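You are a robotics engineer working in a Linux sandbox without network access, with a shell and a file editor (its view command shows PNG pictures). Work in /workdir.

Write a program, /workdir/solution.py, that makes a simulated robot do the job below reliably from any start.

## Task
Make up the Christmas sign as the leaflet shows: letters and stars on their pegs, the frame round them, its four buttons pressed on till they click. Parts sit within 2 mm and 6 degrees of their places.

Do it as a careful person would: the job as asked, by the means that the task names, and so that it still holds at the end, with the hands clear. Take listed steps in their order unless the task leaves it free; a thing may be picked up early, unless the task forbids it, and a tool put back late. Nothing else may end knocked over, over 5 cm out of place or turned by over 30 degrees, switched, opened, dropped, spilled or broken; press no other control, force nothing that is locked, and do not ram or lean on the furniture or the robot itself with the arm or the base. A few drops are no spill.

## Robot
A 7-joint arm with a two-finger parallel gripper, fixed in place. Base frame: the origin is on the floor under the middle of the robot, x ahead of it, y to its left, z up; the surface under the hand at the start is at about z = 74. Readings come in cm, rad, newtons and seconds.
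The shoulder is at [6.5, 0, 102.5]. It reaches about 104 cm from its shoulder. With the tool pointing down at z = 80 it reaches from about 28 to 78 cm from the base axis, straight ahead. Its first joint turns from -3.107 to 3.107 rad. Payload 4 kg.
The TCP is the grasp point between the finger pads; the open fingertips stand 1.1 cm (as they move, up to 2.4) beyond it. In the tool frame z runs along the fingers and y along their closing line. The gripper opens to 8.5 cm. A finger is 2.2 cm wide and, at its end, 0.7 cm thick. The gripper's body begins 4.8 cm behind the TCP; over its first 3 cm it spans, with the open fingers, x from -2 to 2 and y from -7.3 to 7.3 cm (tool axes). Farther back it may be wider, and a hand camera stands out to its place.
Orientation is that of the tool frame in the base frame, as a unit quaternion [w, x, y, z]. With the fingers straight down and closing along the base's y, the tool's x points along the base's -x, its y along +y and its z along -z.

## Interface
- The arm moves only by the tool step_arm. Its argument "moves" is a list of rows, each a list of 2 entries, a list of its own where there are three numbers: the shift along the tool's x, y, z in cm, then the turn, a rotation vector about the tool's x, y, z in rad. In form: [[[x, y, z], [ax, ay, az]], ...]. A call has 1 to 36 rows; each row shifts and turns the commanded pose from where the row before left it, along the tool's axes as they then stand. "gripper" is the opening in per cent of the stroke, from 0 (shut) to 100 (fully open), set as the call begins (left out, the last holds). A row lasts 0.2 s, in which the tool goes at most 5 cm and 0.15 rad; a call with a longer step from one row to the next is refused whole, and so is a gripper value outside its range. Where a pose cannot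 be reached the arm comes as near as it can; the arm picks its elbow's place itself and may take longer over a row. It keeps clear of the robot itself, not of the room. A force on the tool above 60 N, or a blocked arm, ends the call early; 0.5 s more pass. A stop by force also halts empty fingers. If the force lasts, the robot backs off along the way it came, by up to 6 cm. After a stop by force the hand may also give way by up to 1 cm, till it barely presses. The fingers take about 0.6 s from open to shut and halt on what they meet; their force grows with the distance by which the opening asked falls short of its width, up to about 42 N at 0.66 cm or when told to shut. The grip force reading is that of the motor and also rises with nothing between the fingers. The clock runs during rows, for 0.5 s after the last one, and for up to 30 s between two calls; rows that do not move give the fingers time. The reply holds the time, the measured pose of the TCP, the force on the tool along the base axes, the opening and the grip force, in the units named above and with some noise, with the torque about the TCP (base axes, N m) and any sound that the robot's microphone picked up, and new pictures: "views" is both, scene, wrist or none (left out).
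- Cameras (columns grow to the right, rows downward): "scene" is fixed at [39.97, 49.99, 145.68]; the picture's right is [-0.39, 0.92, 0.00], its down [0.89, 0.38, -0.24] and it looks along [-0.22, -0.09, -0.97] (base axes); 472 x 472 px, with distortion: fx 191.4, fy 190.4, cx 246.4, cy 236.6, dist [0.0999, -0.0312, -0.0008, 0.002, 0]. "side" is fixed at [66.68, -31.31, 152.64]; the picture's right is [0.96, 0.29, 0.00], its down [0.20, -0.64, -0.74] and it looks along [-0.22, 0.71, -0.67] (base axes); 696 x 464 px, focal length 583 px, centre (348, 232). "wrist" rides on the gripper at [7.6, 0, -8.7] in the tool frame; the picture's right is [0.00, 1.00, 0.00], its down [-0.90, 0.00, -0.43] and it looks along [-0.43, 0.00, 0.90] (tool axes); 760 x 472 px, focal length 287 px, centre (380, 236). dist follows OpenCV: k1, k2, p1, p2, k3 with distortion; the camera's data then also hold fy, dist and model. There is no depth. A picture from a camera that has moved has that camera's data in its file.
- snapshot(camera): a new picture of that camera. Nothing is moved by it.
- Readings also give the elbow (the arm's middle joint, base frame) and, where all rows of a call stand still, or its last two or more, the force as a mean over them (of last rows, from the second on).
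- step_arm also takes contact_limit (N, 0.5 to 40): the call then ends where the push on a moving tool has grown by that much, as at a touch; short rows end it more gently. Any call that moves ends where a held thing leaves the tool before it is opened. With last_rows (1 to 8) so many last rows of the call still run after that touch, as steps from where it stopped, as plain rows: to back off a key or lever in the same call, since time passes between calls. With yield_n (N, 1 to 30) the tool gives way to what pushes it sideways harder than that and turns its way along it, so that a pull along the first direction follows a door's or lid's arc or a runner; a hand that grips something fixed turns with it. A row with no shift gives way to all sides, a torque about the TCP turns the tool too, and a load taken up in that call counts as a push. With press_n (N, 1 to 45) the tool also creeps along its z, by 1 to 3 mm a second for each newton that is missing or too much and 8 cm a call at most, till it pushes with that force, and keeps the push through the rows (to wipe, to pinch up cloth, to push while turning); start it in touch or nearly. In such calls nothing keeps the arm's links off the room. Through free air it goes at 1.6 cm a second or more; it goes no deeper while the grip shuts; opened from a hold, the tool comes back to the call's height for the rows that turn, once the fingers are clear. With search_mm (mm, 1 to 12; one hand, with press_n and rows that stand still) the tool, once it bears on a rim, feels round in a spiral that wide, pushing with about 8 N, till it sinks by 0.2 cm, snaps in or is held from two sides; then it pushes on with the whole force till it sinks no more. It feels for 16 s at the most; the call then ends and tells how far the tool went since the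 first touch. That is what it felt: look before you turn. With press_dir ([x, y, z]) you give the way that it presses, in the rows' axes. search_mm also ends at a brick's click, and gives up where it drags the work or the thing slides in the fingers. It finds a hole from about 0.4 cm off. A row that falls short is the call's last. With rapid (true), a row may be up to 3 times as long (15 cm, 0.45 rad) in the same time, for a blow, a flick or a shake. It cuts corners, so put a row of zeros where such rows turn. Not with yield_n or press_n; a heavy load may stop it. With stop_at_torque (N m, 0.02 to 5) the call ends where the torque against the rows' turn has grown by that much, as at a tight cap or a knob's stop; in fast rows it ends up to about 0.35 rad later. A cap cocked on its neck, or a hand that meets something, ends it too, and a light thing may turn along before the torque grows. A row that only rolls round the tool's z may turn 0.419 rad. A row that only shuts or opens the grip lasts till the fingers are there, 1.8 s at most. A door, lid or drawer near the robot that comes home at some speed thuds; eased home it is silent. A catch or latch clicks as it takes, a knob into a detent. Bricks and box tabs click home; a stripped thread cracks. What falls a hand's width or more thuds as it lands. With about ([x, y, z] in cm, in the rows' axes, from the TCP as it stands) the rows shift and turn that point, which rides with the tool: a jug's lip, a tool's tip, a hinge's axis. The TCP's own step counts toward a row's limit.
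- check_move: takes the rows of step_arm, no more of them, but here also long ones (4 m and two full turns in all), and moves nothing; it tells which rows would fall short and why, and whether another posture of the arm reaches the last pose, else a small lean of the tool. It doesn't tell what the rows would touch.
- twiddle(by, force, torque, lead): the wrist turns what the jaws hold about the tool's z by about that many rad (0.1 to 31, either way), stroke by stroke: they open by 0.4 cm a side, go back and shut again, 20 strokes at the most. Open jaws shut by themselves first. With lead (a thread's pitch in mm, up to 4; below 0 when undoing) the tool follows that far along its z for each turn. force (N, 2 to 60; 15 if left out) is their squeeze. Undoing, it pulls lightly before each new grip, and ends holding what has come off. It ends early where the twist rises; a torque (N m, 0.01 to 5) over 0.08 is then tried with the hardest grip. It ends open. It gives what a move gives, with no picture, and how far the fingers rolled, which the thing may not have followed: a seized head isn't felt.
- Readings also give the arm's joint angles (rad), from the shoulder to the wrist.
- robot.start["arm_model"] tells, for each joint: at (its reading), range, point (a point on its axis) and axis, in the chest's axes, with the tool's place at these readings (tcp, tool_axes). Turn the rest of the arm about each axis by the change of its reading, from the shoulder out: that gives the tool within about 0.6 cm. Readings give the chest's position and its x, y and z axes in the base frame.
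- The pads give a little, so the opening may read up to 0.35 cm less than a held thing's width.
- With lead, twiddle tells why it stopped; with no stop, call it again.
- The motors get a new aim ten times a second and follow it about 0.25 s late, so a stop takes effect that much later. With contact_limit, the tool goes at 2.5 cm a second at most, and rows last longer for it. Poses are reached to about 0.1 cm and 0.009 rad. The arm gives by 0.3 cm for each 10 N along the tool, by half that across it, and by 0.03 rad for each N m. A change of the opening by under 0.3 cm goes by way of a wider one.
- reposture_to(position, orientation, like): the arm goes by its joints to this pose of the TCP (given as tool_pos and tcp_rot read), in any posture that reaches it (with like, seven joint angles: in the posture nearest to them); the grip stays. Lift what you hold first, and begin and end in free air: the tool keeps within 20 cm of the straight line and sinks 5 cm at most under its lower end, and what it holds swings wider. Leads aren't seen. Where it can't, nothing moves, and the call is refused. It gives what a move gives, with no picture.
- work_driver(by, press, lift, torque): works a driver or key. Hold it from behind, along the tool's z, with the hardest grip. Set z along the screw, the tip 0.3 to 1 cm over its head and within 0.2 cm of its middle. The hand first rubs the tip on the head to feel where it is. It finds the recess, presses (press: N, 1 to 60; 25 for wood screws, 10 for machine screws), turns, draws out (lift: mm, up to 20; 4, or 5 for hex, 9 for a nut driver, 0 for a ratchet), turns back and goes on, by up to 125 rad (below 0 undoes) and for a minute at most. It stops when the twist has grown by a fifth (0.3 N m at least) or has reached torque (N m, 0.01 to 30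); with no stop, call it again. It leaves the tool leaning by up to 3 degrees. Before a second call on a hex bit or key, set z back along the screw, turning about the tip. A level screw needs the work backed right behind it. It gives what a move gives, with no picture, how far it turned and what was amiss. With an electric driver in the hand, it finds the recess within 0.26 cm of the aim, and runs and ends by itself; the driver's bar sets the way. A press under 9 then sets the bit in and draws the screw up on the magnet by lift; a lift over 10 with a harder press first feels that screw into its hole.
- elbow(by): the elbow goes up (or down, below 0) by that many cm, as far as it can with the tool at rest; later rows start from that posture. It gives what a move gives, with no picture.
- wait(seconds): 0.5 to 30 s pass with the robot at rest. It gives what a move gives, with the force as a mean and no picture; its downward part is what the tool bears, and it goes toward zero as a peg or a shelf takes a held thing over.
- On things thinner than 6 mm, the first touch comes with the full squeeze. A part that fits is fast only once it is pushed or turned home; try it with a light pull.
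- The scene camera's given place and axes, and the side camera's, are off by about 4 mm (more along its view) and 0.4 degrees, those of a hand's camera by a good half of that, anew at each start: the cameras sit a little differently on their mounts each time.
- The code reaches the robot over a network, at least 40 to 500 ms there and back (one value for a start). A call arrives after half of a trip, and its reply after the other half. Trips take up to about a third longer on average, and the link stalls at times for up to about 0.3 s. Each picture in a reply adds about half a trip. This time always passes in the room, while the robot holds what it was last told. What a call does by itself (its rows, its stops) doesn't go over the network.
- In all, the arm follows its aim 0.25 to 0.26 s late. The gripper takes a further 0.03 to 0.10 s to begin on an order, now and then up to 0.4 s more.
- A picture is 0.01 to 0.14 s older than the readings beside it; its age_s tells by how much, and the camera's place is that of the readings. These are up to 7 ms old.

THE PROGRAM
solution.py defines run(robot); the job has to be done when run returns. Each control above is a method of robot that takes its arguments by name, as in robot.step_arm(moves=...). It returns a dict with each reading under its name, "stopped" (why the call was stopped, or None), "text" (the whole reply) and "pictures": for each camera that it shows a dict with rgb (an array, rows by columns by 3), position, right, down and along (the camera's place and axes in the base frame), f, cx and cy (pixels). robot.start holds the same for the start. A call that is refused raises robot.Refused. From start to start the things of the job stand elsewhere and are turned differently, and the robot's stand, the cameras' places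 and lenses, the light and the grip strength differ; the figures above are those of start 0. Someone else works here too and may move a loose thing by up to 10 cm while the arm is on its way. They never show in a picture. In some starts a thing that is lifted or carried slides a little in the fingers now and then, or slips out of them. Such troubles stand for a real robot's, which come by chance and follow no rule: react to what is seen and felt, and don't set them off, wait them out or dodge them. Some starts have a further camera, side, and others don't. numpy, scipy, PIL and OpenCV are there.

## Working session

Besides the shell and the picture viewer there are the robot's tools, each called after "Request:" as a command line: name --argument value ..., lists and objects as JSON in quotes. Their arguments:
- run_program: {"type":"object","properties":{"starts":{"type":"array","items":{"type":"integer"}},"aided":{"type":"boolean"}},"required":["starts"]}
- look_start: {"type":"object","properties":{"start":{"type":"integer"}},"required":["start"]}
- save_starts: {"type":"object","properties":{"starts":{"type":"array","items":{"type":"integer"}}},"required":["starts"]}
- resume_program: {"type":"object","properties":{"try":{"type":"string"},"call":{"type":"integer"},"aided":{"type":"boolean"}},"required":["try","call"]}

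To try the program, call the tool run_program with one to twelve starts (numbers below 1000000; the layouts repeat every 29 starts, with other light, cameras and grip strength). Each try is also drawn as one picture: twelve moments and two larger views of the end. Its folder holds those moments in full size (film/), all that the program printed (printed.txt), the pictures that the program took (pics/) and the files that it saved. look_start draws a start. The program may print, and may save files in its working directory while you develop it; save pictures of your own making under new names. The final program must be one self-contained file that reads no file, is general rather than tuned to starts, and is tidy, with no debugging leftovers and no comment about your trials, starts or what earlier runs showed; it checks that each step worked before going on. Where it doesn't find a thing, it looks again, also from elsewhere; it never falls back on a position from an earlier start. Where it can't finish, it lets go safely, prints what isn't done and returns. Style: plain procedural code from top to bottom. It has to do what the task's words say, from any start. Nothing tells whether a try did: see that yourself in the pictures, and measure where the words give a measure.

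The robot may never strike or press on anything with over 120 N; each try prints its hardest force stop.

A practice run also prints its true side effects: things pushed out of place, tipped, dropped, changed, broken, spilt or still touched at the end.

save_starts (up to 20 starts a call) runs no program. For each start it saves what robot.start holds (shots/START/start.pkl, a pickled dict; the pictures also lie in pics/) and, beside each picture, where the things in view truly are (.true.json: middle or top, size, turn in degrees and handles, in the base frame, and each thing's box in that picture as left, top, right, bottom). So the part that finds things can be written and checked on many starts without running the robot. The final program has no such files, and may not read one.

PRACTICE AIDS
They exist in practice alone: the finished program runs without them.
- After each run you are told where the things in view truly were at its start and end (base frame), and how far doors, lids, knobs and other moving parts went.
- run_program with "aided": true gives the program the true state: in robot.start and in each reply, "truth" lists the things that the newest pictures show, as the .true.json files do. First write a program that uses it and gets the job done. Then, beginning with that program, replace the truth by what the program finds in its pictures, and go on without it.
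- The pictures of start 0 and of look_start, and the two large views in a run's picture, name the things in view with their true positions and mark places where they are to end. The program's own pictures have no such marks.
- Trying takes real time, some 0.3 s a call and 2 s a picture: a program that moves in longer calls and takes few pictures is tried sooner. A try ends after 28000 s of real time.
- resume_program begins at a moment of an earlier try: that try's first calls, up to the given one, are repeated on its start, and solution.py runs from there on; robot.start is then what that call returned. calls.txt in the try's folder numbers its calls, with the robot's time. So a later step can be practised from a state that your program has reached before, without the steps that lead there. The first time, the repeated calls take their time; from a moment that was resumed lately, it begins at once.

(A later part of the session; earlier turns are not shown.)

Request:
run_program --starts '[87,89,158,159,128,136,62,64,66,67,69,74]' --aided false

```text
start 87: the program ran to its end; ended at 644 s after 279 calls; force stops 0; side effects: none; picture: runs/026_start87/film.png
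truly, at the start (base frame, cm): gingham peg board middle [49.2, 45.3, 75.9], turned -51.0 degrees; thick red h middle [63.7, 16.5, 74.6], turned -128.0 degrees; thick red o middle [19.5, 46.6, 74.6], turned -60.0 degrees; thick green h middle [26.6, 66.0, 74.6], turned 128.0 degrees; thick green o middle [52.3, 13.8, 74.6], turned 167.0 degrees; thick white h middle [15.9, 55.1, 74.6], turned -56.0 degrees; thick white o middle [84.5, 38.5, 74.6], turned -176.0 degrees; thick star middle [36.7, 70.2, 74.6], turned 38.0 degrees; thick star middle [71.5, 35.5, 74.6], turned 103.0 degrees; long frame strip middle [34.9, 32.3, 74.6], turned -46.0 degrees; short frame strip middle [33.4, 56.5, 74.6], turned 36.0 degrees; long frame strip middle [37.8, 35.5, 74.6], turned -47.0 degrees; short frame strip middle [67.3, 26.2, 74.6], turned -39.0 degrees; corner button middle [23.5, 58.1, 74.7], turned -66.0 degrees; corner button middle [26.0, 35.1, 74.7], turned 137.0 degrees; corner button middle [34.3, 26.4, 74.7], turned 8.0 degrees
truly, at the end (base frame, cm): gingham peg board middle [49.2, 45.7, 75.9], turned -50.0 degrees; thick red h middle [46.6, 54.5, 76.4], turned -51.0 degrees; thick red o middle [49.8, 50.7, 76.4], turned -50.0 degrees; thick green h middle [54.2, 45.3, 76.4], turned 129.0 degrees; thick green o middle [57.4, 41.4, 76.4], turned -50.0 degrees; thick white h middle [44.8, 45.3, 76.4], turned -51.0 degrees; thick white o middle [48.0, 41.5, 76.4], turned -50.0 degrees; thick star middle [41.1, 50.3, 76.4], turned -50.0 degrees; thick star middle [51.9, 36.5, 76.4], turned 165.0 degrees; long frame strip middle [42.6, 40.2, 76.4], turned -50.0 degrees; short frame strip middle [40.9, 55.8, 76.4], turned 40.0 degrees; long frame strip middle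 [55.9, 51.2, 76.4], turned 130.0 degrees; short frame strip middle [57.5, 35.6, 76.4], turned 40.0 degrees; corner button middle [47.5, 61.3, 77.8], turned 145.0 degrees; corner button middle [34.3, 50.3, 77.8], turned 118.0 degrees; corner button middle [50.9, 30.1, 77.8], turned 35.0 degrees
white O: it lay too near other things for a grip
brown short strip: the part slipped out of the fingers
The sign is made up.

start 89: the program ran to its end; ended at 577 s after 236 calls; force stops 0; side effects: none; picture: runs/026_start89/film.png
truly, at the start (base frame, cm): gingham peg board middle [46.7, 43.1, 75.9], turned -44.0 degrees; thick red h middle [58.6, 19.0, 74.6], turned -44.0 degrees; thick red o middle [17.5, 42.4, 74.6], turned -108.0 degrees; thick green h middle [23.0, 47.4, 74.6], turned 29.0 degrees; thick green o middle [51.3, 15.4, 74.6], turned -156.0 degrees; thick white h middle [24.5, 59.8, 74.6], turned 55.0 degrees; thick white o middle [61.3, 25.5, 74.6], turned -45.0 degrees; thick star middle [35.7, 67.3, 74.6], turned 164.0 degrees; thick star middle [69.2, 32.1, 74.6], turned 8.0 degrees; long frame strip middle [31.8, 26.9, 74.6], turned -45.0 degrees; short frame strip middle [34.5, 56.5, 74.6], turned 46.0 degrees; long frame strip middle [36.4, 33.4, 74.6], turned -51.0 degrees; short frame strip middle [60.0, 31.6, 74.6], turned 42.0 degrees; corner button middle [31.8, 60.9, 74.7], turned 22.0 degrees; corner button middle [49.4, 22.1, 74.7], turned -155.0 degrees; corner button middle [13.9, 49.8, 74.7], turned 22.0 degrees
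truly, at the end (base frame, cm): gingham peg board middle [46.7, 43.0, 75.9], turned -44.0 degrees; thick red h middle [43.1, 51.5, 76.4], turned -44.0 degrees; thick red o middle [46.7, 48.1, 76.4], turned -45.0 degrees; thick green h middle [51.7, 43.2, 76.4], turned -44.0 degrees; thick green o middle [55.2, 39.7, 76.4], turned -44.0 degrees; thick white h middle [42.4, 42.2, 76.4], turned 136.0 degrees; thick white o middle [46.0, 38.7, 76.4], turned -44.0 degrees; thick star middle [37.7, 46.5, 76.4], turned 100.0 degrees; thick star middle [50.3, 34.6, 76.4], turned 28.0 degrees; long frame strip middle [40.7, 36.9, 76.4], turned 136.0 degrees; short frame strip middle [37.3, 52.2, 76.4], turned 46.0 degrees; long frame strip middle [52.7, 49.2, 76.4], turned 136.0 degrees; short frame strip middle [56.0, 33.9, 76.4], turned 46.0 degrees; corner button middle [43.3, 58.3, 77.8], turned -103.0 degrees; corner button middle [62.0, 40.1, 77.8], turned -32.0 degrees; corner button middle [31.3, 46.0, 77.8], turned -31.0 degrees
The sign is made up.

start 158: the program ran to its end; ended at 599 s after 246 calls; force stops 0; side effects: none; picture: runs/026_start158/film.png
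truly, at the start (base frame, cm): gingham peg board middle [56.2, 44.6, 75.9], turned -43.0 degrees; thick red h middle [66.8, 21.0, 74.6], turned -40.0 degrees; thick red o middle [36.4, 65.3, 74.6], turned -84.0 degrees; thick green h middle [30.2, 59.7, 74.6], turned -64.0 degrees; thick green o middle [60.5, 15.4, 74.6], turned -44.0 degrees; thick white h middle [39.0, 74.2, 74.6], turned -37.0 degrees; thick white o middle [74.6, 26.9, 74.6], turned 28.0 degrees; thick star middle [32.5, 76.9, 74.6], turned -50.0 degrees; thick star middle [83.3, 38.9, 74.6], turned -14.0 degrees; long frame strip middle [42.4, 30.4, 74.6], turned -45.0 degrees; short frame strip middle [37.1, 52.6, 74.6], turned 58.0 degrees; long frame strip middle [47.5, 34.0, 74.6], turned -46.0 degrees; short frame strip middle [68.5, 31.4, 74.6], turned 40.0 degrees; corner button middle [20.0, 53.1, 74.7], turned -156.0 degrees; corner button middle [41.4, 26.3, 74.7], turned 52.0 degrees; corner button middle [27.6, 40.0, 74.7], turned 31.0 degrees
truly, at the end (base frame, cm): gingham peg board middle [56.3, 44.7, 75.9], turned -44.0 degrees; thick red h middle [52.7, 53.2, 76.4], turned -44.0 degrees; thick red o middle [56.3, 49.7, 76.4], turned 136.0 degrees; thick green h middle [61.3, 44.8, 76.4], turned 136.0 degrees; thick green o middle [64.9, 41.4, 76.4], turned 135.0 degrees; thick white h middle [52.0, 43.8, 76.4], turned -44.0 degrees; thick white o middle [55.6, 40.4, 76.4], turned -44.0 degrees; thick star middle [47.8, 48.0, 76.4], turned -116.0 degrees; thick star middle [60.0, 36.3, 76.4], turned 27.0 degrees; long frame strip middle [50.3, 38.5, 76.4], turned -44.0 degrees; short frame strip middle [46.9, 53.8, 76.4], turned 46.0 degrees; long frame strip middle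 [62.3, 50.9, 76.4], turned -44.0 degrees; short frame strip middle [65.7, 35.6, 76.4], turned 46.0 degrees; corner button middle [40.9, 47.6, 77.8], turned 148.0 degrees; corner button middle [59.8, 29.4, 77.8], turned 107.0 degrees; corner button middle [52.9, 60.0, 77.8], turned -90.0 degrees
The sign is made up.

start 159: the program ran to its end; ended at 615 s after 248 calls; force stops 0; side effects: none; picture: runs/026_start159/film.png
truly, at the start (base frame, cm): gingham peg board middle [56.5, 35.9, 75.9], turned -43.0 degrees; thick red h middle [67.4, 13.9, 74.6], turned -146.0 degrees; thick red o middle [22.3, 41.3, 74.6], turned -64.0 degrees; thick green h middle [29.1, 50.9, 74.6], turned -170.0 degrees; thick green o middle [62.6, 8.8, 74.6], turned -35.0 degrees; thick white h middle [47.8, 56.0, 74.6], turned -144.0 degrees; thick white o middle [75.7, 22.9, 74.6], turned -55.0 degrees; thick star middle [39.3, 60.4, 74.6], turned 73.0 degrees; thick star middle [83.6, 25.9, 74.6], turned 170.0 degrees; long frame strip middle [43.8, 22.7, 74.6], turned -42.0 degrees; short frame strip middle [36.3, 47.9, 74.6], turned 46.0 degrees; long frame strip middle [45.8, 26.7, 74.6], turned -45.0 degrees; short frame strip middle [69.1, 24.3, 74.6], turned 45.0 degrees; corner button middle [51.7, 69.8, 74.7], turned 177.0 degrees; corner button middle [45.3, 14.7, 74.7], turned -30.0 degrees; corner button middle [44.2, 50.7, 74.7], turned 96.0 degrees
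truly, at the end (base frame, cm): gingham peg board middle [56.4, 35.8, 75.9], turned -44.0 degrees; thick red h middle [52.9, 44.3, 76.4], turned 136.0 degrees; thick red o middle [56.4, 40.8, 76.4], turned 136.0 degrees; thick green h middle [61.4, 36.0, 76.4], turned 136.0 degrees; thick green o middle [65.0, 32.5, 76.4], turned 136.0 degrees; thick white h middle [52.1, 35.0, 76.4], turned 135.0 degrees; thick white o middle [55.7, 31.5, 76.4], turned -44.0 degrees; thick star middle [47.6, 39.5, 76.4], turned 28.0 degrees; thick star middle [60.1, 26.9, 76.4], turned 171.0 degrees; long frame strip middle [50.4, 29.6, 76.4], turned -44.0 degrees; short frame strip middle [47.1, 45.0, 76.4], turned 46.0 degrees; long frame strip middle [62.4, 42.0, 76.4], turned 136.0 degrees; short frame strip middle [65.8, 26.7, 76.4], turned 46.0 degrees; corner button middle [41.0, 38.8, 77.8], turned 146.0 degrees; corner button middle [71.8, 32.8, 77.8], turned 175.0 degrees; corner button middle [53.1, 51.1, 77.8], turned -32.0 degrees
red button: the fingers didn't close on the part
The sign is made up.

start 128: the program ran to its end; ended at 634 s after 280 calls; force stops 0; side effects: none; picture: runs/026_start128/film.png
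truly, at the start (base frame, cm): gingham peg board middle [39.0, 40.8, 75.9], turned -45.0 degrees; thick red h middle [43.8, 10.2, 74.6], turned 121.0 degrees; thick red o middle [7.2, 53.0, 74.6], turned -87.0 degrees; thick green h middle [24.6, 78.2, 74.6], turned -40.0 degrees; thick green o middle [60.5, 20.4, 74.6], turned 37.0 degrees; thick white h middle [30.1, 61.7, 74.6], turned 119.0 degrees; thick white o middle [73.3, 45.6, 74.6], turned 142.0 degrees; thick star middle [18.5, 70.4, 74.6], turned 123.0 degrees; thick star middle [55.3, 15.3, 74.6], turned -58.0 degrees; long frame strip middle [18.9, 33.4, 74.6], turned -46.0 degrees; short frame strip middle [20.1, 51.8, 74.6], turned 32.0 degrees; long frame strip middle [30.2, 29.2, 74.6], turned -45.0 degrees; short frame strip middle [54.7, 27.6, 74.6], turned 58.0 degrees; corner button middle [32.3, 19.9, 74.7], turned -13.0 degrees; corner button middle [36.1, 16.0, 74.7], turned -144.0 degrees; corner button middle [13.8, 63.6, 74.7], turned -17.0 degrees
truly, at the end (base frame, cm): gingham peg board middle [38.8, 41.0, 75.9], turned -44.0 degrees; thick red h middle [35.2, 49.4, 76.4], turned -44.0 degrees; thick red o middle [38.8, 46.0, 76.4], turned -44.0 degrees; thick green h middle [43.9, 41.2, 76.4], turned -44.0 degrees; thick green o middle [47.5, 37.7, 76.4], turned 136.0 degrees; thick white h middle [34.6, 40.1, 76.4], turned 136.0 degrees; thick white o middle [38.2, 36.6, 76.4], turned 136.0 degrees; thick star middle [29.9, 44.3, 76.4], turned 101.0 degrees; thick star middle [42.8, 32.6, 76.4], turned -43.0 degrees; long frame strip middle [32.9, 34.7, 76.4], turned 136.0 degrees; short frame strip middle [29.4, 50.0, 76.4], turned 47.0 degrees; long frame strip middle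 [44.8, 47.2, 76.4], turned 136.0 degrees; short frame strip middle [48.3, 31.9, 76.4], turned 46.0 degrees; corner button middle [23.4, 43.8, 77.8], turned -25.0 degrees; corner button middle [42.4, 25.7, 77.8], turned -107.0 degrees; corner button middle [35.3, 56.2, 77.8], turned -158.0 degrees
white O: it lay too near other things for a grip
red button: the part isn't where it was
The sign is made up.

start 136: the program ran to its end; ended at 608 s after 246 calls; force stops 0; side effects: none; picture: runs/026_start136/film.png
truly, at the start (base frame, cm): gingham peg board middle [53.6, 31.8, 75.9], turned 134.0 degrees; thick red h middle [61.5, 7.8, 74.6], turned -38.0 degrees; thick red o middle [25.5, 45.7, 74.6], turned 120.0 degrees; thick green h middle [35.8, 46.2, 74.6], turned -55.0 degrees; thick green o middle [53.8, 3.9, 74.6], turned 102.0 degrees; thick white h middle [46.4, 19.4, 74.6], turned 121.0 degrees; thick white o middle [67.3, 14.8, 74.6], turned -130.0 degrees; thick star middle [42.1, 53.4, 74.6], turned 45.0 degrees; thick star middle [74.4, 19.4, 74.6], turned -76.0 degrees; long frame strip middle [34.5, 16.0, 74.6], turned -40.0 degrees; short frame strip middle [36.7, 39.4, 74.6], turned 47.0 degrees; long frame strip middle [38.7, 19.7, 74.6], turned -45.0 degrees; short frame strip middle [62.0, 17.2, 74.6], turned 45.0 degrees; corner button middle [26.3, 38.6, 74.7], turned -31.0 degrees; corner button middle [37.6, 25.9, 74.7], turned -93.0 degrees; corner button middle [23.6, 29.7, 74.7], turned 74.0 degrees
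truly, at the end (base frame, cm): gingham peg board middle [53.8, 31.8, 75.9], turned 133.0 degrees; thick red h middle [57.0, 23.2, 76.4], turned -47.0 degrees; thick red o middle [53.6, 26.8, 76.4], turned -47.0 degrees; thick green h middle [48.8, 31.8, 76.4], turned 133.0 degrees; thick green o middle [45.3, 35.5, 76.4], turned 133.0 degrees; thick white h middle [58.1, 32.5, 76.4], turned 133.0 degrees; thick white o middle [54.7, 36.1, 76.4], turned 133.0 degrees; thick star middle [50.5, 40.8, 76.4], turned -10.0 degrees; thick star middle [62.6, 28.0, 76.4], turned -83.0 degrees; long frame strip middle [60.0, 37.7, 76.4], turned -47.0 degrees; short frame strip middle [62.8, 22.3, 76.4], turned 43.0 degrees; long frame strip middle [47.5, 25.9, 76.4], turned -47.0 degrees; short frame strip middle [44.8, 41.3, 76.4], turned 43.0 degrees; corner button middle [69.0, 28.2, 77.8], turned 71.0 degrees; corner button middle [38.5, 35.4, 77.8], turned -107.0 degrees; corner button middle [51.0, 47.2, 77.8], turned -54.0 degrees
brown short strip: it lay too near other things for a grip
The sign is made up.

start 62: the program ran to its end; ended at 612 s after 265 calls; force stops 0; side effects: none; picture: runs/026_start62/film.png
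truly, at the start (base frame, cm): gingham peg board middle [46.0, 42.5, 75.9], turned -47.0 degrees; thick red h middle [59.8, 14.0, 74.6], turned -137.0 degrees; thick red o middle [14.7, 54.3, 74.6], turned -145.0 degrees; thick green h middle [23.4, 67.4, 74.6], turned -82.0 degrees; thick green o middle [50.4, 12.8, 74.6], turned -33.0 degrees; thick white h middle [24.7, 56.9, 74.6], turned 154.0 degrees; thick white o middle [63.9, 27.7, 74.6], turned -27.0 degrees; thick star middle [33.4, 72.4, 74.6], turned 120.0 degrees; thick star middle [78.1, 38.5, 74.6], turned 15.0 degrees; long frame strip middle [31.3, 27.9, 74.6], turned -45.0 degrees; short frame strip middle [33.3, 54.0, 74.6], turned 44.0 degrees; long frame strip middle [38.8, 29.4, 74.6], turned -50.0 degrees; short frame strip middle [74.0, 28.0, 74.6], turned -46.0 degrees; corner button middle [17.5, 41.4, 74.7], turned 125.0 degrees; corner button middle [35.8, 17.9, 74.7], turned -63.0 degrees; corner button middle [24.1, 42.5, 74.7], turned -123.0 degrees
truly, at the end (base frame, cm): gingham peg board middle [45.8, 39.1, 75.9], turned -46.0 degrees; thick red h middle [42.6, 47.7, 76.4], turned -46.0 degrees; thick red o middle [46.0, 44.1, 76.4], turned -46.0 degrees; thick green h middle [50.9, 39.1, 76.4], turned 134.0 degrees; thick green o middle [54.3, 35.5, 76.4], turned 134.0 degrees; thick white h middle [41.5, 38.4, 76.4], turned 134.0 degrees; thick white o middle [45.0, 34.8, 76.4], turned -46.0 degrees; thick star middle [37.0, 42.9, 76.4], turned 98.0 degrees; thick star middle [49.2, 30.5, 76.4], turned 26.0 degrees; long frame strip middle [52.1, 45.0, 76.4], turned 134.0 degrees; short frame strip middle [36.8, 48.6, 76.4], turned 44.0 degrees; long frame strip middle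 [39.6, 33.1, 76.4], turned -46.0 degrees; short frame strip middle [54.9, 29.6, 76.4], turned 44.0 degrees; corner button middle [30.6, 42.6, 77.8], turned 67.0 degrees; corner button middle [48.7, 23.7, 77.8], turned -33.0 degrees; corner button middle [43.0, 54.5, 77.8], turned 93.0 degrees
The sign is made up.

start 64: the program ran to its end; ended at 581 s after 242 calls; force stops 0; side effects: none; picture: runs/026_start64/film.png
truly, at the start (base frame, cm): gingham peg board middle [49.1, 37.0, 75.9], turned -49.0 degrees; thick red h middle [63.5, 14.6, 74.6], turned 125.0 degrees; thick red o middle [23.7, 41.8, 74.6], turned 135.0 degrees; thick green h middle [48.8, 57.9, 74.6], turned -143.0 degrees; thick green o middle [57.6, 10.4, 74.6], turned -47.0 degrees; thick white h middle [28.4, 55.5, 74.6], turned 145.0 degrees; thick white o middle [69.9, 20.4, 74.6], turned -153.0 degrees; thick star middle [29.9, 67.3, 74.6], turned 38.0 degrees; thick star middle [73.3, 31.3, 74.6], turned -108.0 degrees; long frame strip middle [38.3, 19.9, 74.6], turned -53.0 degrees; short frame strip middle [35.4, 50.8, 74.6], turned 39.0 degrees; long frame strip middle [40.4, 26.8, 74.6], turned -46.0 degrees; short frame strip middle [61.9, 22.5, 74.6], turned 41.0 degrees; corner button middle [19.6, 38.2, 74.7], turned -22.0 degrees; corner button middle [53.6, 2.6, 74.7], turned -3.0 degrees; corner button middle [20.3, 53.4, 74.7], turned 172.0 degrees
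truly, at the end (base frame, cm): gingham peg board middle [49.2, 36.9, 75.9], turned -49.0 degrees; thick red h middle [46.4, 45.7, 76.4], turned -49.0 degrees; thick red o middle [49.7, 41.9, 76.4], turned 131.0 degrees; thick green h middle [54.2, 36.6, 76.4], turned 130.0 degrees; thick green o middle [57.5, 32.8, 76.4], turned 131.0 degrees; thick white h middle [44.9, 36.5, 76.4], turned 130.0 degrees; thick white o middle [48.1, 32.7, 76.4], turned 131.0 degrees; thick star middle [40.7, 41.4, 76.4], turned 23.0 degrees; thick star middle [52.3, 28.2, 76.4], turned -50.0 degrees; long frame strip middle [42.7, 31.3, 76.4], turned -49.0 degrees; short frame strip middle [40.7, 46.8, 76.4], turned 41.0 degrees; long frame strip middle [55.8, 42.5, 76.4], turned -49.0 degrees; short frame strip middle [57.7, 27.0, 76.4], turned 41.0 degrees; corner button middle [34.1, 41.3, 77.8], turned -66.0 degrees; corner button middle [51.2, 21.4, 77.8], turned -19.0 degrees; corner button middle [47.2, 52.5, 77.8], turned 25.0 degrees
The sign is made up.

start 66: the program ran to its end; ended at 749 s after 292 calls; force stops 0; side effects: none; picture: runs/026_start66/film.png
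truly, at the start (base frame, cm): gingham peg board middle [42.7, 43.5, 75.9], turned -48.0 degrees; thick red h middle [55.9, 22.5, 74.6], turned -32.0 degrees; thick red o middle [17.3, 52.9, 74.6], turned 88.0 degrees; thick green h middle [26.3, 69.9, 74.6], turned -159.0 degrees; thick green o middle [46.0, 17.3, 74.6], turned 145.0 degrees; thick white h middle [22.5, 59.3, 74.6], turned -141.0 degrees; thick white o middle [66.7, 33.6, 74.6], turned 49.0 degrees; thick star middle [26.9, 80.7, 74.6], turned 28.0 degrees; thick star middle [76.4, 43.7, 74.6], turned -161.0 degrees; long frame strip middle [29.8, 27.3, 74.6], turned -44.0 degrees; short frame strip middle [31.6, 58.0, 74.6], turned 46.0 degrees; long frame strip middle [30.2, 34.3, 74.6], turned 134.0 degrees; short frame strip middle [55.0, 30.0, 74.6], turned 48.0 degrees; corner button middle [11.3, 57.6, 74.7], turned 139.0 degrees; corner button middle [40.8, 14.1, 74.7], turned -13.0 degrees; corner button middle [21.7, 48.4, 74.7], turned -14.0 degrees
truly, at the end (base frame, cm): gingham peg board middle [42.7, 43.8, 75.9], turned -47.0 degrees; thick red h middle [39.5, 52.4, 76.4], turned -47.0 degrees; thick red o middle [42.9, 48.8, 76.4], turned 133.0 degrees; thick green h middle [47.7, 43.7, 76.4], turned -47.0 degrees; thick green o middle [51.1, 40.1, 76.4], turned -47.0 degrees; thick white h middle [38.4, 43.1, 76.4], turned -47.0 degrees; thick white o middle [41.7, 39.5, 76.4], turned 133.0 degrees; thick star middle [34.3, 47.9, 76.4], turned -47.0 degrees; thick star middle [46.2, 34.9, 76.4], turned -119.0 degrees; long frame strip middle [36.4, 37.9, 76.4], turned -47.0 degrees; short frame strip middle [51.6, 34.3, 76.4], turned 43.0 degrees; long frame strip middle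 [49.0, 49.7, 76.4], turned -47.0 degrees; short frame strip middle [33.7, 53.4, 76.4], turned 43.0 degrees; corner button middle [27.4, 47.5, 77.8], turned 57.0 degrees; corner button middle [45.3, 28.3, 77.8], turned -2.0 degrees; corner button middle [40.0, 59.2, 77.8], turned -172.0 degrees
red H: the part isn't where it was
white O: the part didn't go down on its pegs
brown short strip: the part slipped out of the fingers
brown short strip: it lay too near other things for a grip
The sign is made up.

start 67: the program ran to its end; ended at 628 s after 253 calls; force stops 0; side effects: none; picture: runs/026_start67/film.png
truly, at the start (base frame, cm): gingham peg board middle [55.8, 31.1, 75.9], turned -53.0 degrees; thick red h middle [72.9, 5.2, 74.6], turned -11.0 degrees; thick red o middle [40.1, 59.7, 74.6], turned -128.0 degrees; thick green h middle [48.8, 66.9, 74.6], turned 179.0 degrees; thick green o middle [62.5, 2.6, 74.6], turned -167.0 degrees; thick white h middle [33.8, 44.9, 74.6], turned -59.0 degrees; thick white o middle [78.1, 11.0, 74.6], turned 69.0 degrees; thick star middle [41.9, 51.1, 74.6], turned 64.0 degrees; thick star middle [80.7, 23.4, 74.6], turned 123.0 degrees; long frame strip middle [42.2, 16.9, 74.6], turned -40.0 degrees; short frame strip middle [27.5, 46.8, 74.6], turned -131.0 degrees; long frame strip middle [45.8, 19.7, 74.6], turned -45.0 degrees; short frame strip middle [69.0, 18.9, 74.6], turned 45.0 degrees; corner button middle [29.9, 31.1, 74.7], turned 83.0 degrees; corner button middle [54.3, 4.9, 74.7], turned -30.0 degrees; corner button middle [22.5, 34.1, 74.7], turned -177.0 degrees
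truly, at the end (base frame, cm): gingham peg board middle [56.0, 30.9, 75.9], turned -53.0 degrees; thick red h middle [53.7, 39.9, 76.4], turned 127.0 degrees; thick red o middle [56.7, 35.9, 76.4], turned 128.0 degrees; thick green h middle [61.0, 30.4, 76.4], turned 127.0 degrees; thick green o middle [64.0, 26.4, 76.4], turned -53.0 degrees; thick white h middle [51.6, 30.7, 76.4], turned 127.0 degrees; thick white o middle [54.7, 26.8, 76.4], turned -53.0 degrees; thick star middle [47.8, 35.9, 76.4], turned 19.0 degrees; thick star middle [58.4, 21.6, 76.4], turned 163.0 degrees; long frame strip middle [49.2, 25.7, 76.4], turned -53.0 degrees; short frame strip middle [48.0, 41.4, 76.4], turned -143.0 degrees; long frame strip middle [62.8, 36.2, 76.4], turned 127.0 degrees; short frame strip middle [63.9, 20.6, 76.4], turned 37.0 degrees; corner button middle [54.9, 46.6, 77.8], turned -55.0 degrees; corner button middle [57.2, 15.3, 77.8], turned 26.0 degrees; corner button middle [41.2, 36.1, 77.8], turned 134.0 degrees
The sign is made up.

start 69: the program ran to its end; ended at 608 s after 240 calls; force stops 0; side effects: none; picture: runs/026_start69/film.png
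truly, at the start (base frame, cm): gingham peg board middle [55.6, 28.5, 75.9], turned -42.0 degrees; thick red h middle [71.1, 3.4, 74.6], turned 60.0 degrees; thick red o middle [24.8, 39.9, 74.6], turned -68.0 degrees; thick green h middle [54.8, 64.8, 74.6], turned 35.0 degrees; thick green o middle [55.2, -2.6, 74.6], turned -31.0 degrees; thick white h middle [34.8, 50.8, 74.6], turned -7.0 degrees; thick white o middle [74.4, 11.1, 74.6], turned -144.0 degrees; thick star middle [40.2, 61.3, 74.6], turned -83.0 degrees; thick star middle [92.2, 24.0, 74.6], turned 54.0 degrees; long frame strip middle [42.0, 16.1, 74.6], turned -52.0 degrees; short frame strip middle [45.0, 42.4, 74.6], turned 44.0 degrees; long frame strip middle [45.8, 19.7, 74.6], turned -45.0 degrees; short frame strip middle [68.4, 14.3, 74.6], turned 43.0 degrees; corner button middle [34.9, 41.7, 74.7], turned 148.0 degrees; corner button middle [56.7, 6.3, 74.7], turned 0.0 degrees; corner button middle [46.6, 49.7, 74.7], turned 35.0 degrees
truly, at the end (base frame, cm): gingham peg board middle [55.9, 28.1, 75.9], turned -41.0 degrees; thick red h middle [51.9, 36.4, 76.4], turned -41.0 degrees; thick red o middle [55.7, 33.1, 76.4], turned 138.0 degrees; thick green h middle [60.9, 28.5, 76.4], turned -41.0 degrees; thick green o middle [64.6, 25.1, 76.4], turned -41.0 degrees; thick white h middle [51.6, 27.1, 76.4], turned -41.0 degrees; thick white o middle [55.4, 23.7, 76.4], turned 139.0 degrees; thick star middle [47.2, 31.1, 76.4], turned -113.0 degrees; thick star middle [59.8, 19.6, 76.4], turned 103.0 degrees; long frame strip middle [50.2, 21.6, 76.4], turned 139.0 degrees; short frame strip middle [46.1, 36.8, 76.4], turned 49.0 degrees; long frame strip middle [61.6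, 34.6, 76.4], turned -41.0 degrees; short frame strip middle [65.7, 19.4, 76.4], turned 48.0 degrees; corner button middle [40.4, 30.3, 77.8], turned 121.0 degrees; corner button middle [71.4, 25.9, 77.8], turned 129.0 degrees; corner button middle [51.8, 43.2, 77.8], turned -86.0 degrees
The sign is made up.

start 74: the program ran to its end; ended at 627 s after 241 calls; force stops 0; side effects: none; picture: runs/026_start74/film.png
truly, at the start (base frame, cm): gingham peg board middle [51.1, 40.4, 75.9], turned -46.0 degrees; thick red h middle [64.3, 13.6, 74.6], turned -159.0 degrees; thick red o middle [28.4, 62.2, 74.6], turned -149.0 degrees; thick green h middle [16.3, 47.9, 74.6], turned -65.0 degrees; thick green o middle [55.9, 10.4, 74.6], turned 111.0 degrees; thick white h middle [27.7, 51.6, 74.6], turned 148.0 degrees; thick white o middle [73.0, 19.4, 74.6], turned -156.0 degrees; thick star middle [36.2, 67.2, 74.6], turned -92.0 degrees; thick star middle [77.5, 32.4, 74.6], turned -127.0 degrees; long frame strip middle [38.8, 27.7, 74.6], turned -46.0 degrees; short frame strip middle [37.0, 52.7, 74.6], turned 50.0 degrees; long frame strip middle [43.6, 28.5, 74.6], turned -44.0 degrees; short frame strip middle [67.5, 30.2, 74.6], turned 43.0 degrees; corner button middle [22.0, 55.4, 74.7], turned -28.0 degrees; corner button middle [65.3, 20.7, 74.7], turned 135.0 degrees; corner button middle [61.4, 48.6, 74.7], turned -95.0 degrees
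truly, at the end (base frame, cm): gingham peg board middle [51.1, 40.4, 75.9], turned -46.0 degrees; thick red h middle [47.7, 48.9, 76.4], turned -46.0 degrees; thick red o middle [51.2, 45.4, 76.4], turned -45.0 degrees; thick green h middle [56.1, 40.4, 76.4], turned -46.0 degrees; thick green o middle [59.6, 36.8, 76.4], turned -46.0 degrees; thick white h middle [46.8, 39.6, 76.4], turned -46.0 degrees; thick white o middle [50.3, 36.1, 76.4], turned 134.0 degrees; thick star middle [42.7, 44.0, 76.4], turned -118.0 degrees; thick star middle [54.8, 31.8, 76.4], turned -45.0 degrees; long frame strip middle [44.9, 34.3, 76.4], turned -46.0 degrees; short frame strip middle [41.9, 49.7, 76.4], turned 45.0 degrees; long frame strip middle [57.3, 46.4, 76.4], turned -46.0 degrees; short frame strip middle [60.3, 31.0, 76.4], turned 44.0 degrees; corner button middle [35.8, 43.7, 77.8], turned -40.0 degrees; corner button middle [66.4, 37.0, 77.8], turned -78.0 degrees; corner button middle [48.1, 55.7, 77.8], turned 153.0 degrees
yellow star: the part slipped out of the fingers
The sign is made up.
```

```bash
cd /workdir; ls runs/026_start62 | head; ls runs/026_start62/pics | wc -l; cat dev/pics.py; sed -n 1,60p runs/026_start62/calls.txt | cut -c1-220
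```

```text
calls.txt
film
film.png
pics
printed.txt
solution.py
144
import sys,cv2,numpy as np,json
d=sys.argv[1]; ids=sys.argv[2].split(','); x0,x1,y0,y1=map(int,sys.argv[3].split(',')); sc=float(sys.argv[4]); ims=[]
for i in ids:
    im=cv2.resize(cv2.imread(f'/workdir/runs/{d}/pics/{int(i):03d}_wrist.png')[y0:y1,x0:x1],None,fx=sc,fy=sc,interpolation=cv2.INTER_CUBIC if sc>1 else cv2.INTER_AREA)
    cv2.putText(im,i,(4,22),0,0.8,(0,255,255),2); ims.append(im)
c=max(1,min(len(ims),1540//ims[0].shape[1]))
while len(ims)%c: ims.append(ims[0]*0)
cv2.imwrite('/tmp/a.png',np.vstack([np.hstack(ims[i:i+c]) for i in range(0,len(ims),c)]))
1 1.2 s step_arm
2 3.2 s reposture_to
3 5.8 s reposture_to
4 8.4 s reposture_to
5 11.0 s reposture_to
6 13.6 s reposture_to
7 14.4 s step_arm
8 16.8 s step_arm
9 21.3 s step_arm
10 26.8 s step_arm
11 31.4 s step_arm
12 36.9 s step_arm
13 39.9 s step_arm
14 44.8 s step_arm
15 49.8 s step_arm
16 52.7 s step_arm
17 55.1 s elbow
18 59.6 s step_arm
19 69.7 s step_arm
20 78.2 s step_arm
21 84.3 s elbow
22 87.4 s step_arm
23 95.4 s step_arm
24 102.5 s step_arm
25 114.3 s step_arm
26 116.1 s step_arm
27 117.3 s step_arm
28 119.5 s step_arm
29 120.9 s step_arm
30 122.1 s step_arm
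31 129.2 s step_arm
32 130.4 s step_arm
33 131.6 s step_arm
34 133.2 s step_arm
35 134.8 s step_arm
36 136.4 s step_arm
37 141.7 s step_arm
38 143.4 s step_arm
39 144.6 s step_arm
40 145.8 s step_arm
41 147.8 s step_arm
42 149.2 s step_arm
43 150.4 s step_arm
44 157.8 s step_arm
45 159.2 s step_arm
46 160.4 s step_arm
47 162.0 s step_arm
48 163.4 s step_arm
49 165.0 s step_arm
50 170.0 s step_arm
51 171.7 s step_arm
52 173.7 s step_arm
53 175.1 s step_arm
54 176.3 s step_arm
55 184.3 s step_arm
56 186.9 s step_arm
57 188.3 s step_arm
58 189.5 s step_arm
59 190.7 s step_arm
60 191.9 s step_arm
```

View /workdir/runs/026_start62/film.png

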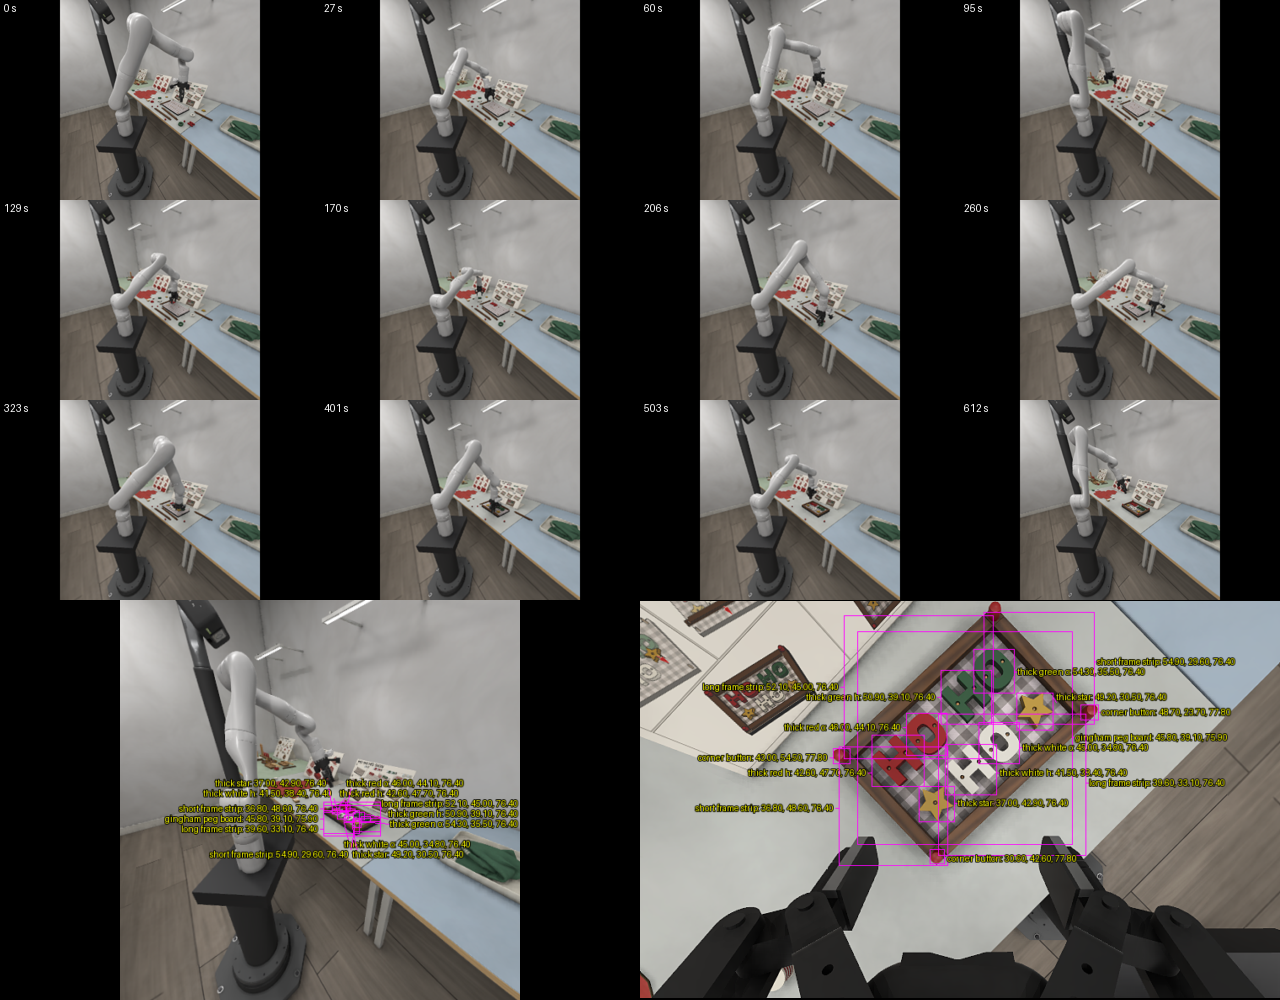

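```bash
cd /workdir; ls runs/026_start62/pics | tr '\n' ' ' | cut -c1-900; echo; cat runs/026_start62/pics/010_wrist.json; echo; grep -n "^def " solution.py | sed -n 58,140p
```

```text
000_scene.json 000_scene.png 000_side.json 000_side.png 000_wrist.json 000_wrist.png 010_wrist.json 010_wrist.png 012_wrist.json 012_wrist.png 013_wrist.json 013_wrist.png 015_wrist.json 015_wrist.png 016_wrist.json 016_wrist.png 018_wrist.json 018_wrist.png 019_wrist.json 019_wrist.png 021_wrist.json 021_wrist.png 022_wrist.json 022_wrist.png 025_wrist.json 025_wrist.png 027_wrist.json 027_wrist.png 029_wrist.json 029_wrist.png 033_wrist.json 033_wrist.png 034_wrist.json 034_wrist.png 036_wrist.json 036_wrist.png 038_wrist.json 038_wrist.png 046_wrist.json 046_wrist.png 052_wrist.json 052_wrist.png 054_wrist.json 054_wrist.png 062_wrist.json 062_wrist.png 068_wrist.json 068_wrist.png 069_wrist.json 069_wrist.png 077_wrist.json 077_wrist.png 086_wrist.json 086_wrist.png 087_wrist.json 087_wrist.png 095_wrist.json 095_wrist.png 101_wrist.json 101_wrist.png 102_wrist.json 102_wrist.png 108

{"position": [52.47, 17.68, 118.25], "right": [0.3603, -0.9328, 0.0002], "down": [-0.9225, -0.3562, 0.1483], "along": [-0.1382, -0.0536, -0.989], "f": 286.9, "cx": 380.0, "cy": 236.0, "age_s": 0.036}
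573:def match_turned(image, places, cell, pattern, radius, yaws, least, count):
600:def part_guesses(view, part, centre, half, floor, count):
621:def over_board(job, pose):
625:def find_parts(job, view, part):
638:def overlap(shape, pose, other_shape, other_pose):
645:def known_parts(job, colour):
651:def accounted_for(job, part, pose):
658:def where_edges_show(job, view, colour):
667:def past_like_parts(job, view):
676:def ways_to_lie(job, eye, kind, guess):
689:def sighting(place, shape, pose):
693:def find_stray(job, views, place, centre, half):
714:def unexplained(job, view, colour):
731:def find_lump(job, views, place):
745:def leaflet_hides(job, view, point):
752:def leaflet_distance(job, points):
760:def find_leaflet(job, view):
776:def past_hand(job, view):
784:def bare_board(job, view, board):
793:def board_marks(job, view, board):
810:def fit_board(job, view, guess, reaches=(6, 3, 2), loose=1.0):
822:def find_gingham(job, view, centre, half):
842:def find_board(job, view, centre, half):
854:def laid_flat(job, pose):
858:def note_clutter(job, view):
874:def holds_of(part, tilt):
897:def grip_pose(part, hold, tilt):
911:def things_about(job, but=None):
917:def clearance(job, points, floor=0.0, but=None):
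929:def crowding(job, tool, opening, floor, but=None):
940:def clutter_under(job, points):
946:def entry_height(place):
951:def within_reach(tool, rise):
955:def seated_tool(job, place, turn, in_hand):
966:def best_seating(job, place, in_hand, width):
980:def plan_grip(job, part, place):
1007:def plan_drag(job, part):
1028:def parts_for(job, place):
1032:def plan_for(job, place, just_up=False):
1040:def pair_cost(job, first, second):
1055:def note_reply(job, reply):
1064:def line_to(start, goal, step):
1072:def send(job, poses, rest=0, opening=None, picture=False, **options):
1095:def follow_aim(job, poses):
1111:def take_view(job):
1118:def polar_of(pose):
1123:def pose_from_polar(polar):
1134:def in_reach(pose):
1138:def polar_steps(corners, step):
1150:def in_short_steps(start, poses):
1154:def look_pose(spot, height, spin=0.0, tilt=0.3):
1162:def take_posture(job, goal):
1174:def unwind(job):
1182:def has_flipped(job):
1187:def hand_points(job):
1193:def room_on(job, path):
1200:def droop_of(shape):
1205:def headroom(job, tool):
1212:def way_round(job, start, end, detour, spun, most_tilt):
1230:def way_to(job, goal):
1248:def raise_elbow(job):
1253:def head_for(job, goal, opening):
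1265:def look_from(job, pose):
1271:def travel(job, goal, opening=None):
1276:def go_straight(job, goal, step, **options):
1280:def rise(job, height, way=UP, step=1.0, **options):
1285:def lower(job, depth, step, limit):
1290:def step_to(job, goal, point, step=1.0, **options):
1297:def settle_at(job, goal, point, tolerance=0.07):
1313:def look_at_board(job, spot):
1324:def locate_board(job):
1338:def adjust_mount(job, sightings):
1355:def calibrate(job):
1375:def survey_spots(job):
1384:def note_parts(job, view, kinds):
1397:def missing_kinds(job):
1403:def survey(job):
1422:def close_views(job, spot, radius):
1433:def look_closely(job, place, spot):
1450:def check_board(job, views):
1459:def search_for(job, place, near):
1473:def forget(job, part):
1477:def lose(job, part, why):
```

```bash
cd /workdir; cat src/60_survey.py | grep -v '#DBG'
```

```text
# ---------------------------------------------------------------- looking round

# The camera's height, and the hand's spin and tilt.
CALIBRATION_VIEWS = ((22, -1.57, 0.4), (19, -1.57, -0.15), (20, 0, 0.1), (19, 1.57, -0.15), (22, 1.57, 0.4))


def look_at_board(job, spot):
    """Looks for the board from close above a spot, and notes where it lies."""
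    for height, back in ((31, 5), (34, -4)):
        view = look_from(job, look_pose(spot - back * heading(azimuth_of(spot)), height))
        fitted = find_board(job, view, spot, 16)
        if fitted is not None:
            job.board = laid_flat(job, fitted.pose)
            return True
    return False


def locate_board(job):
    """Finds the board where it was last seen, or else by looking all round from high up."""
    if job.board is not None and look_at_board(job, job.board[:3, 3]):
        return
    azimuth = azimuth_of(job.tool[:3, 3])
    for turn in (0.0, -0.8, 0.8, 1.6, -1.6, -2.4, 2.4, 0.0):
        if abs(azimuth + turn) < 2.6:
            view = look_from(job, look_pose(SHOULDER + 50 * heading(azimuth + turn), 44))
            guess = find_gingham(job, view, view.camera[:3, 3], 45)
            if guess is not None and look_at_board(job, guess[:3, 3]):
                return
    raise Trouble("the board is nowhere to be seen")


def adjust_mount(job, sightings):
    """The camera's mount and the board's pose that best explain all sightings, and the pixels left over."""
    def model(x):
        return job.mount @ pose_of(x[:3], x[3:6] / 20), job.board @ flat_pose(*x[6:9], x[9] / 20)

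    def gaps(x):
        mount, board = model(x)
        for view, _ in sightings:
            view.camera = view.tool @ mount
        return np.concatenate([edge_gaps(view, board, edges) for view, edges in sightings])

    rough = least_squares(gaps, np.zeros(10), loss="soft_l1")
    result = least_squares(gaps, rough.x, loss="cauchy", f_scale=0.5)
    mount, board = model(result.x)
    return mount, board, max(np.median(np.abs(edge_gaps(view, board, edges))) for view, edges in sightings)


def calibrate(job):
    """Finds how the camera really sits on the hand, and the table's height, from five views of the gingham."""
    for _ in range(4):
        locate_board(job)
        azimuth, sightings = azimuth_of(job.board[:3, 3]), []
        for height, spin, tilt in CALIBRATION_VIEWS:
            spot = job.board[:3, 3] - 4 * heading(azimuth) + 12 * (0.4 - tilt) * heading(azimuth + spin)
            view = look_from(job, look_pose(spot, height, spin, tilt))
            fitted = fit_board(job, view, job.board, (12, 6, 3, 2), loose=10)
            if fitted is None:
                break
            sightings.append((view, fitted.edges))
        else:
            mount, board, left_over = adjust_mount(job, sightings)
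            if left_over < 0.6:
                job.mount, job.board, job.table = mount, board, board[2, 3]
                return
    raise Trouble("the camera could not be calibrated")


def survey_spots(job):
    """Where to look for parts: behind, beside and before the board, and then farther out."""
    middle, across, away = job.board[:3, 3], job.board[:3, 0], job.board[:3, 1]
    away = away * np.sign(away @ (middle - SHOULDER))
    offsets = [(0, 8), (26, 8), (26, -13), (0, -15), (-26, -13), (-26, 8),
               (-40, 18), (-48, -8), (-12, -26), (12, -26), (48, -8), (40, 18), (13, 0), (-13, 0)]
    return [middle + x * across + y * away for x, y in offsets]


def note_parts(job, view, kinds):
    """Adds to the known loose parts those of these kinds that the picture shows."""
    for kind, colour in kinds:
        part = SimpleNamespace(kind=kind, colour=colour, shape=SHAPES[kind], fresh=False)
        for match, pose in find_parts(job, view, part):
            rating = match - 0.001 * np.linalg.norm(pose[:3, 3] - view.camera[:3, 3])
            rivals = [known for known in job.loose if known.colour == colour
                      and overlap(part.shape, pose, known.shape, known.pose)]
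            if all(known.rating < rating for known in rivals):
                job.loose = [known for known in job.loose if not any(known is rival for rival in rivals)]
                job.loose.append(SimpleNamespace(**vars(part), pose=pose, rating=rating))


def missing_kinds(job):
    open_places = [place for place in job.places if not place.filled]
    kinds = [(place.kind, place.colour) for place in open_places]
    return sorted({kind for kind, place in zip(kinds, open_places) if len(parts_for(job, place)) < kinds.count(kind)})


def survey(job):
    """Finds the leaflet, the loose parts, and where other things stand on the table."""
    steps = np.arange(-55.0, 55.0, 0.4)
    job.clutter = job.board[:3, 3] + np.array(list(product(steps, steps, [0.0])))
    kinds = missing_kinds(job)
    for count, spot in enumerate(survey_spots(job)):
        if count >= 6 and not missing_kinds(job) and job.leaflet is not None:
            break
        view = look_from(job, look_pose(spot, 40))
        if job.leaflet is None:
            job.leaflet = find_leaflet(job, view)
        note_parts(job, view, kinds if count < 6 else missing_kinds(job))
        note_clutter(job, view)
    for shape, pose in things_about(job):
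        margin = 1.7 if shape.radius > 5 else 1.0
        job.clutter = job.clutter[outline_distance(shape, carry(inverse(pose), job.clutter)) > margin]
    job.spots = [part.pose for part in job.loose]


def close_views(job, spot, radius):
    """Two pictures of a spot from different sides."""
    views = []
    for spin in sorted((-0.9, 0.9), key=lambda spin: abs(spin - spin_of(job.aim))):
        poses = [look_pose(spot + (0.2 - tilt) * height * heading(azimuth_of(spot) + spin), height, spin, tilt)
                 for height in np.arange(21 + radius, 43, 3.0) for tilt in (0.45, 0.2, 0.0)]
        best = min(poses, key=lambda pose: 5 * max(2.5 - room_on(job, [pose]), 0) + flip_risk(pose))
        views.append(look_from(job, best))
    return views


def look_closely(job, place, spot):
    """Looks for a further part for this place round a spot, and notes it."""
    views = close_views(job, spot, place.shape.radius)
    if outline_distance(SHAPES["board"], carry(inverse(job.board), spot)) < 5:
        check_board(job, views)
    part = find_stray(job, views, place, spot, 14)
    seat = job.board @ place.pose
    if part is None or part.rating < 0.6:
        if min(face_colour(view, place, seat) for view in views) > 0.8:
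            part = sighting(place, place.shape, seat)
        else:
            part = find_lump(job, views, place) if place.kind == "button" else None
    if part is not None:
        job.loose.append(part)
    return part is not None


def check_board(job, views):
    """Corrects the board's pose by these pictures, or finds it anew if it has been moved."""
    fits = [fitted for fitted in (fit_board(job, view, job.board) for view in views) if fitted is not None]
    if fits:
        job.board = laid_flat(job, max(fits, key=lambda fitted: fitted.edges.good.sum()).pose)
    else:
        locate_board(job)


def search_for(job, place, near):
    """Looks for a part that isn't where it was: first round a spot or on the board, then all over the table."""
    middle = job.board[:3, 3] if near is None else near
    if look_closely(job, place, middle):
        return
    for spot in sorted(survey_spots(job), key=lambda spot: np.linalg.norm(spot - middle)):
        view = look_from(job, look_pose(spot, 40))
        part = find_stray(job, [view], place, view.camera[:3, 3], 30)
        if part is not None and look_closely(job, place, part.pose[:3, 3]):
            return
```

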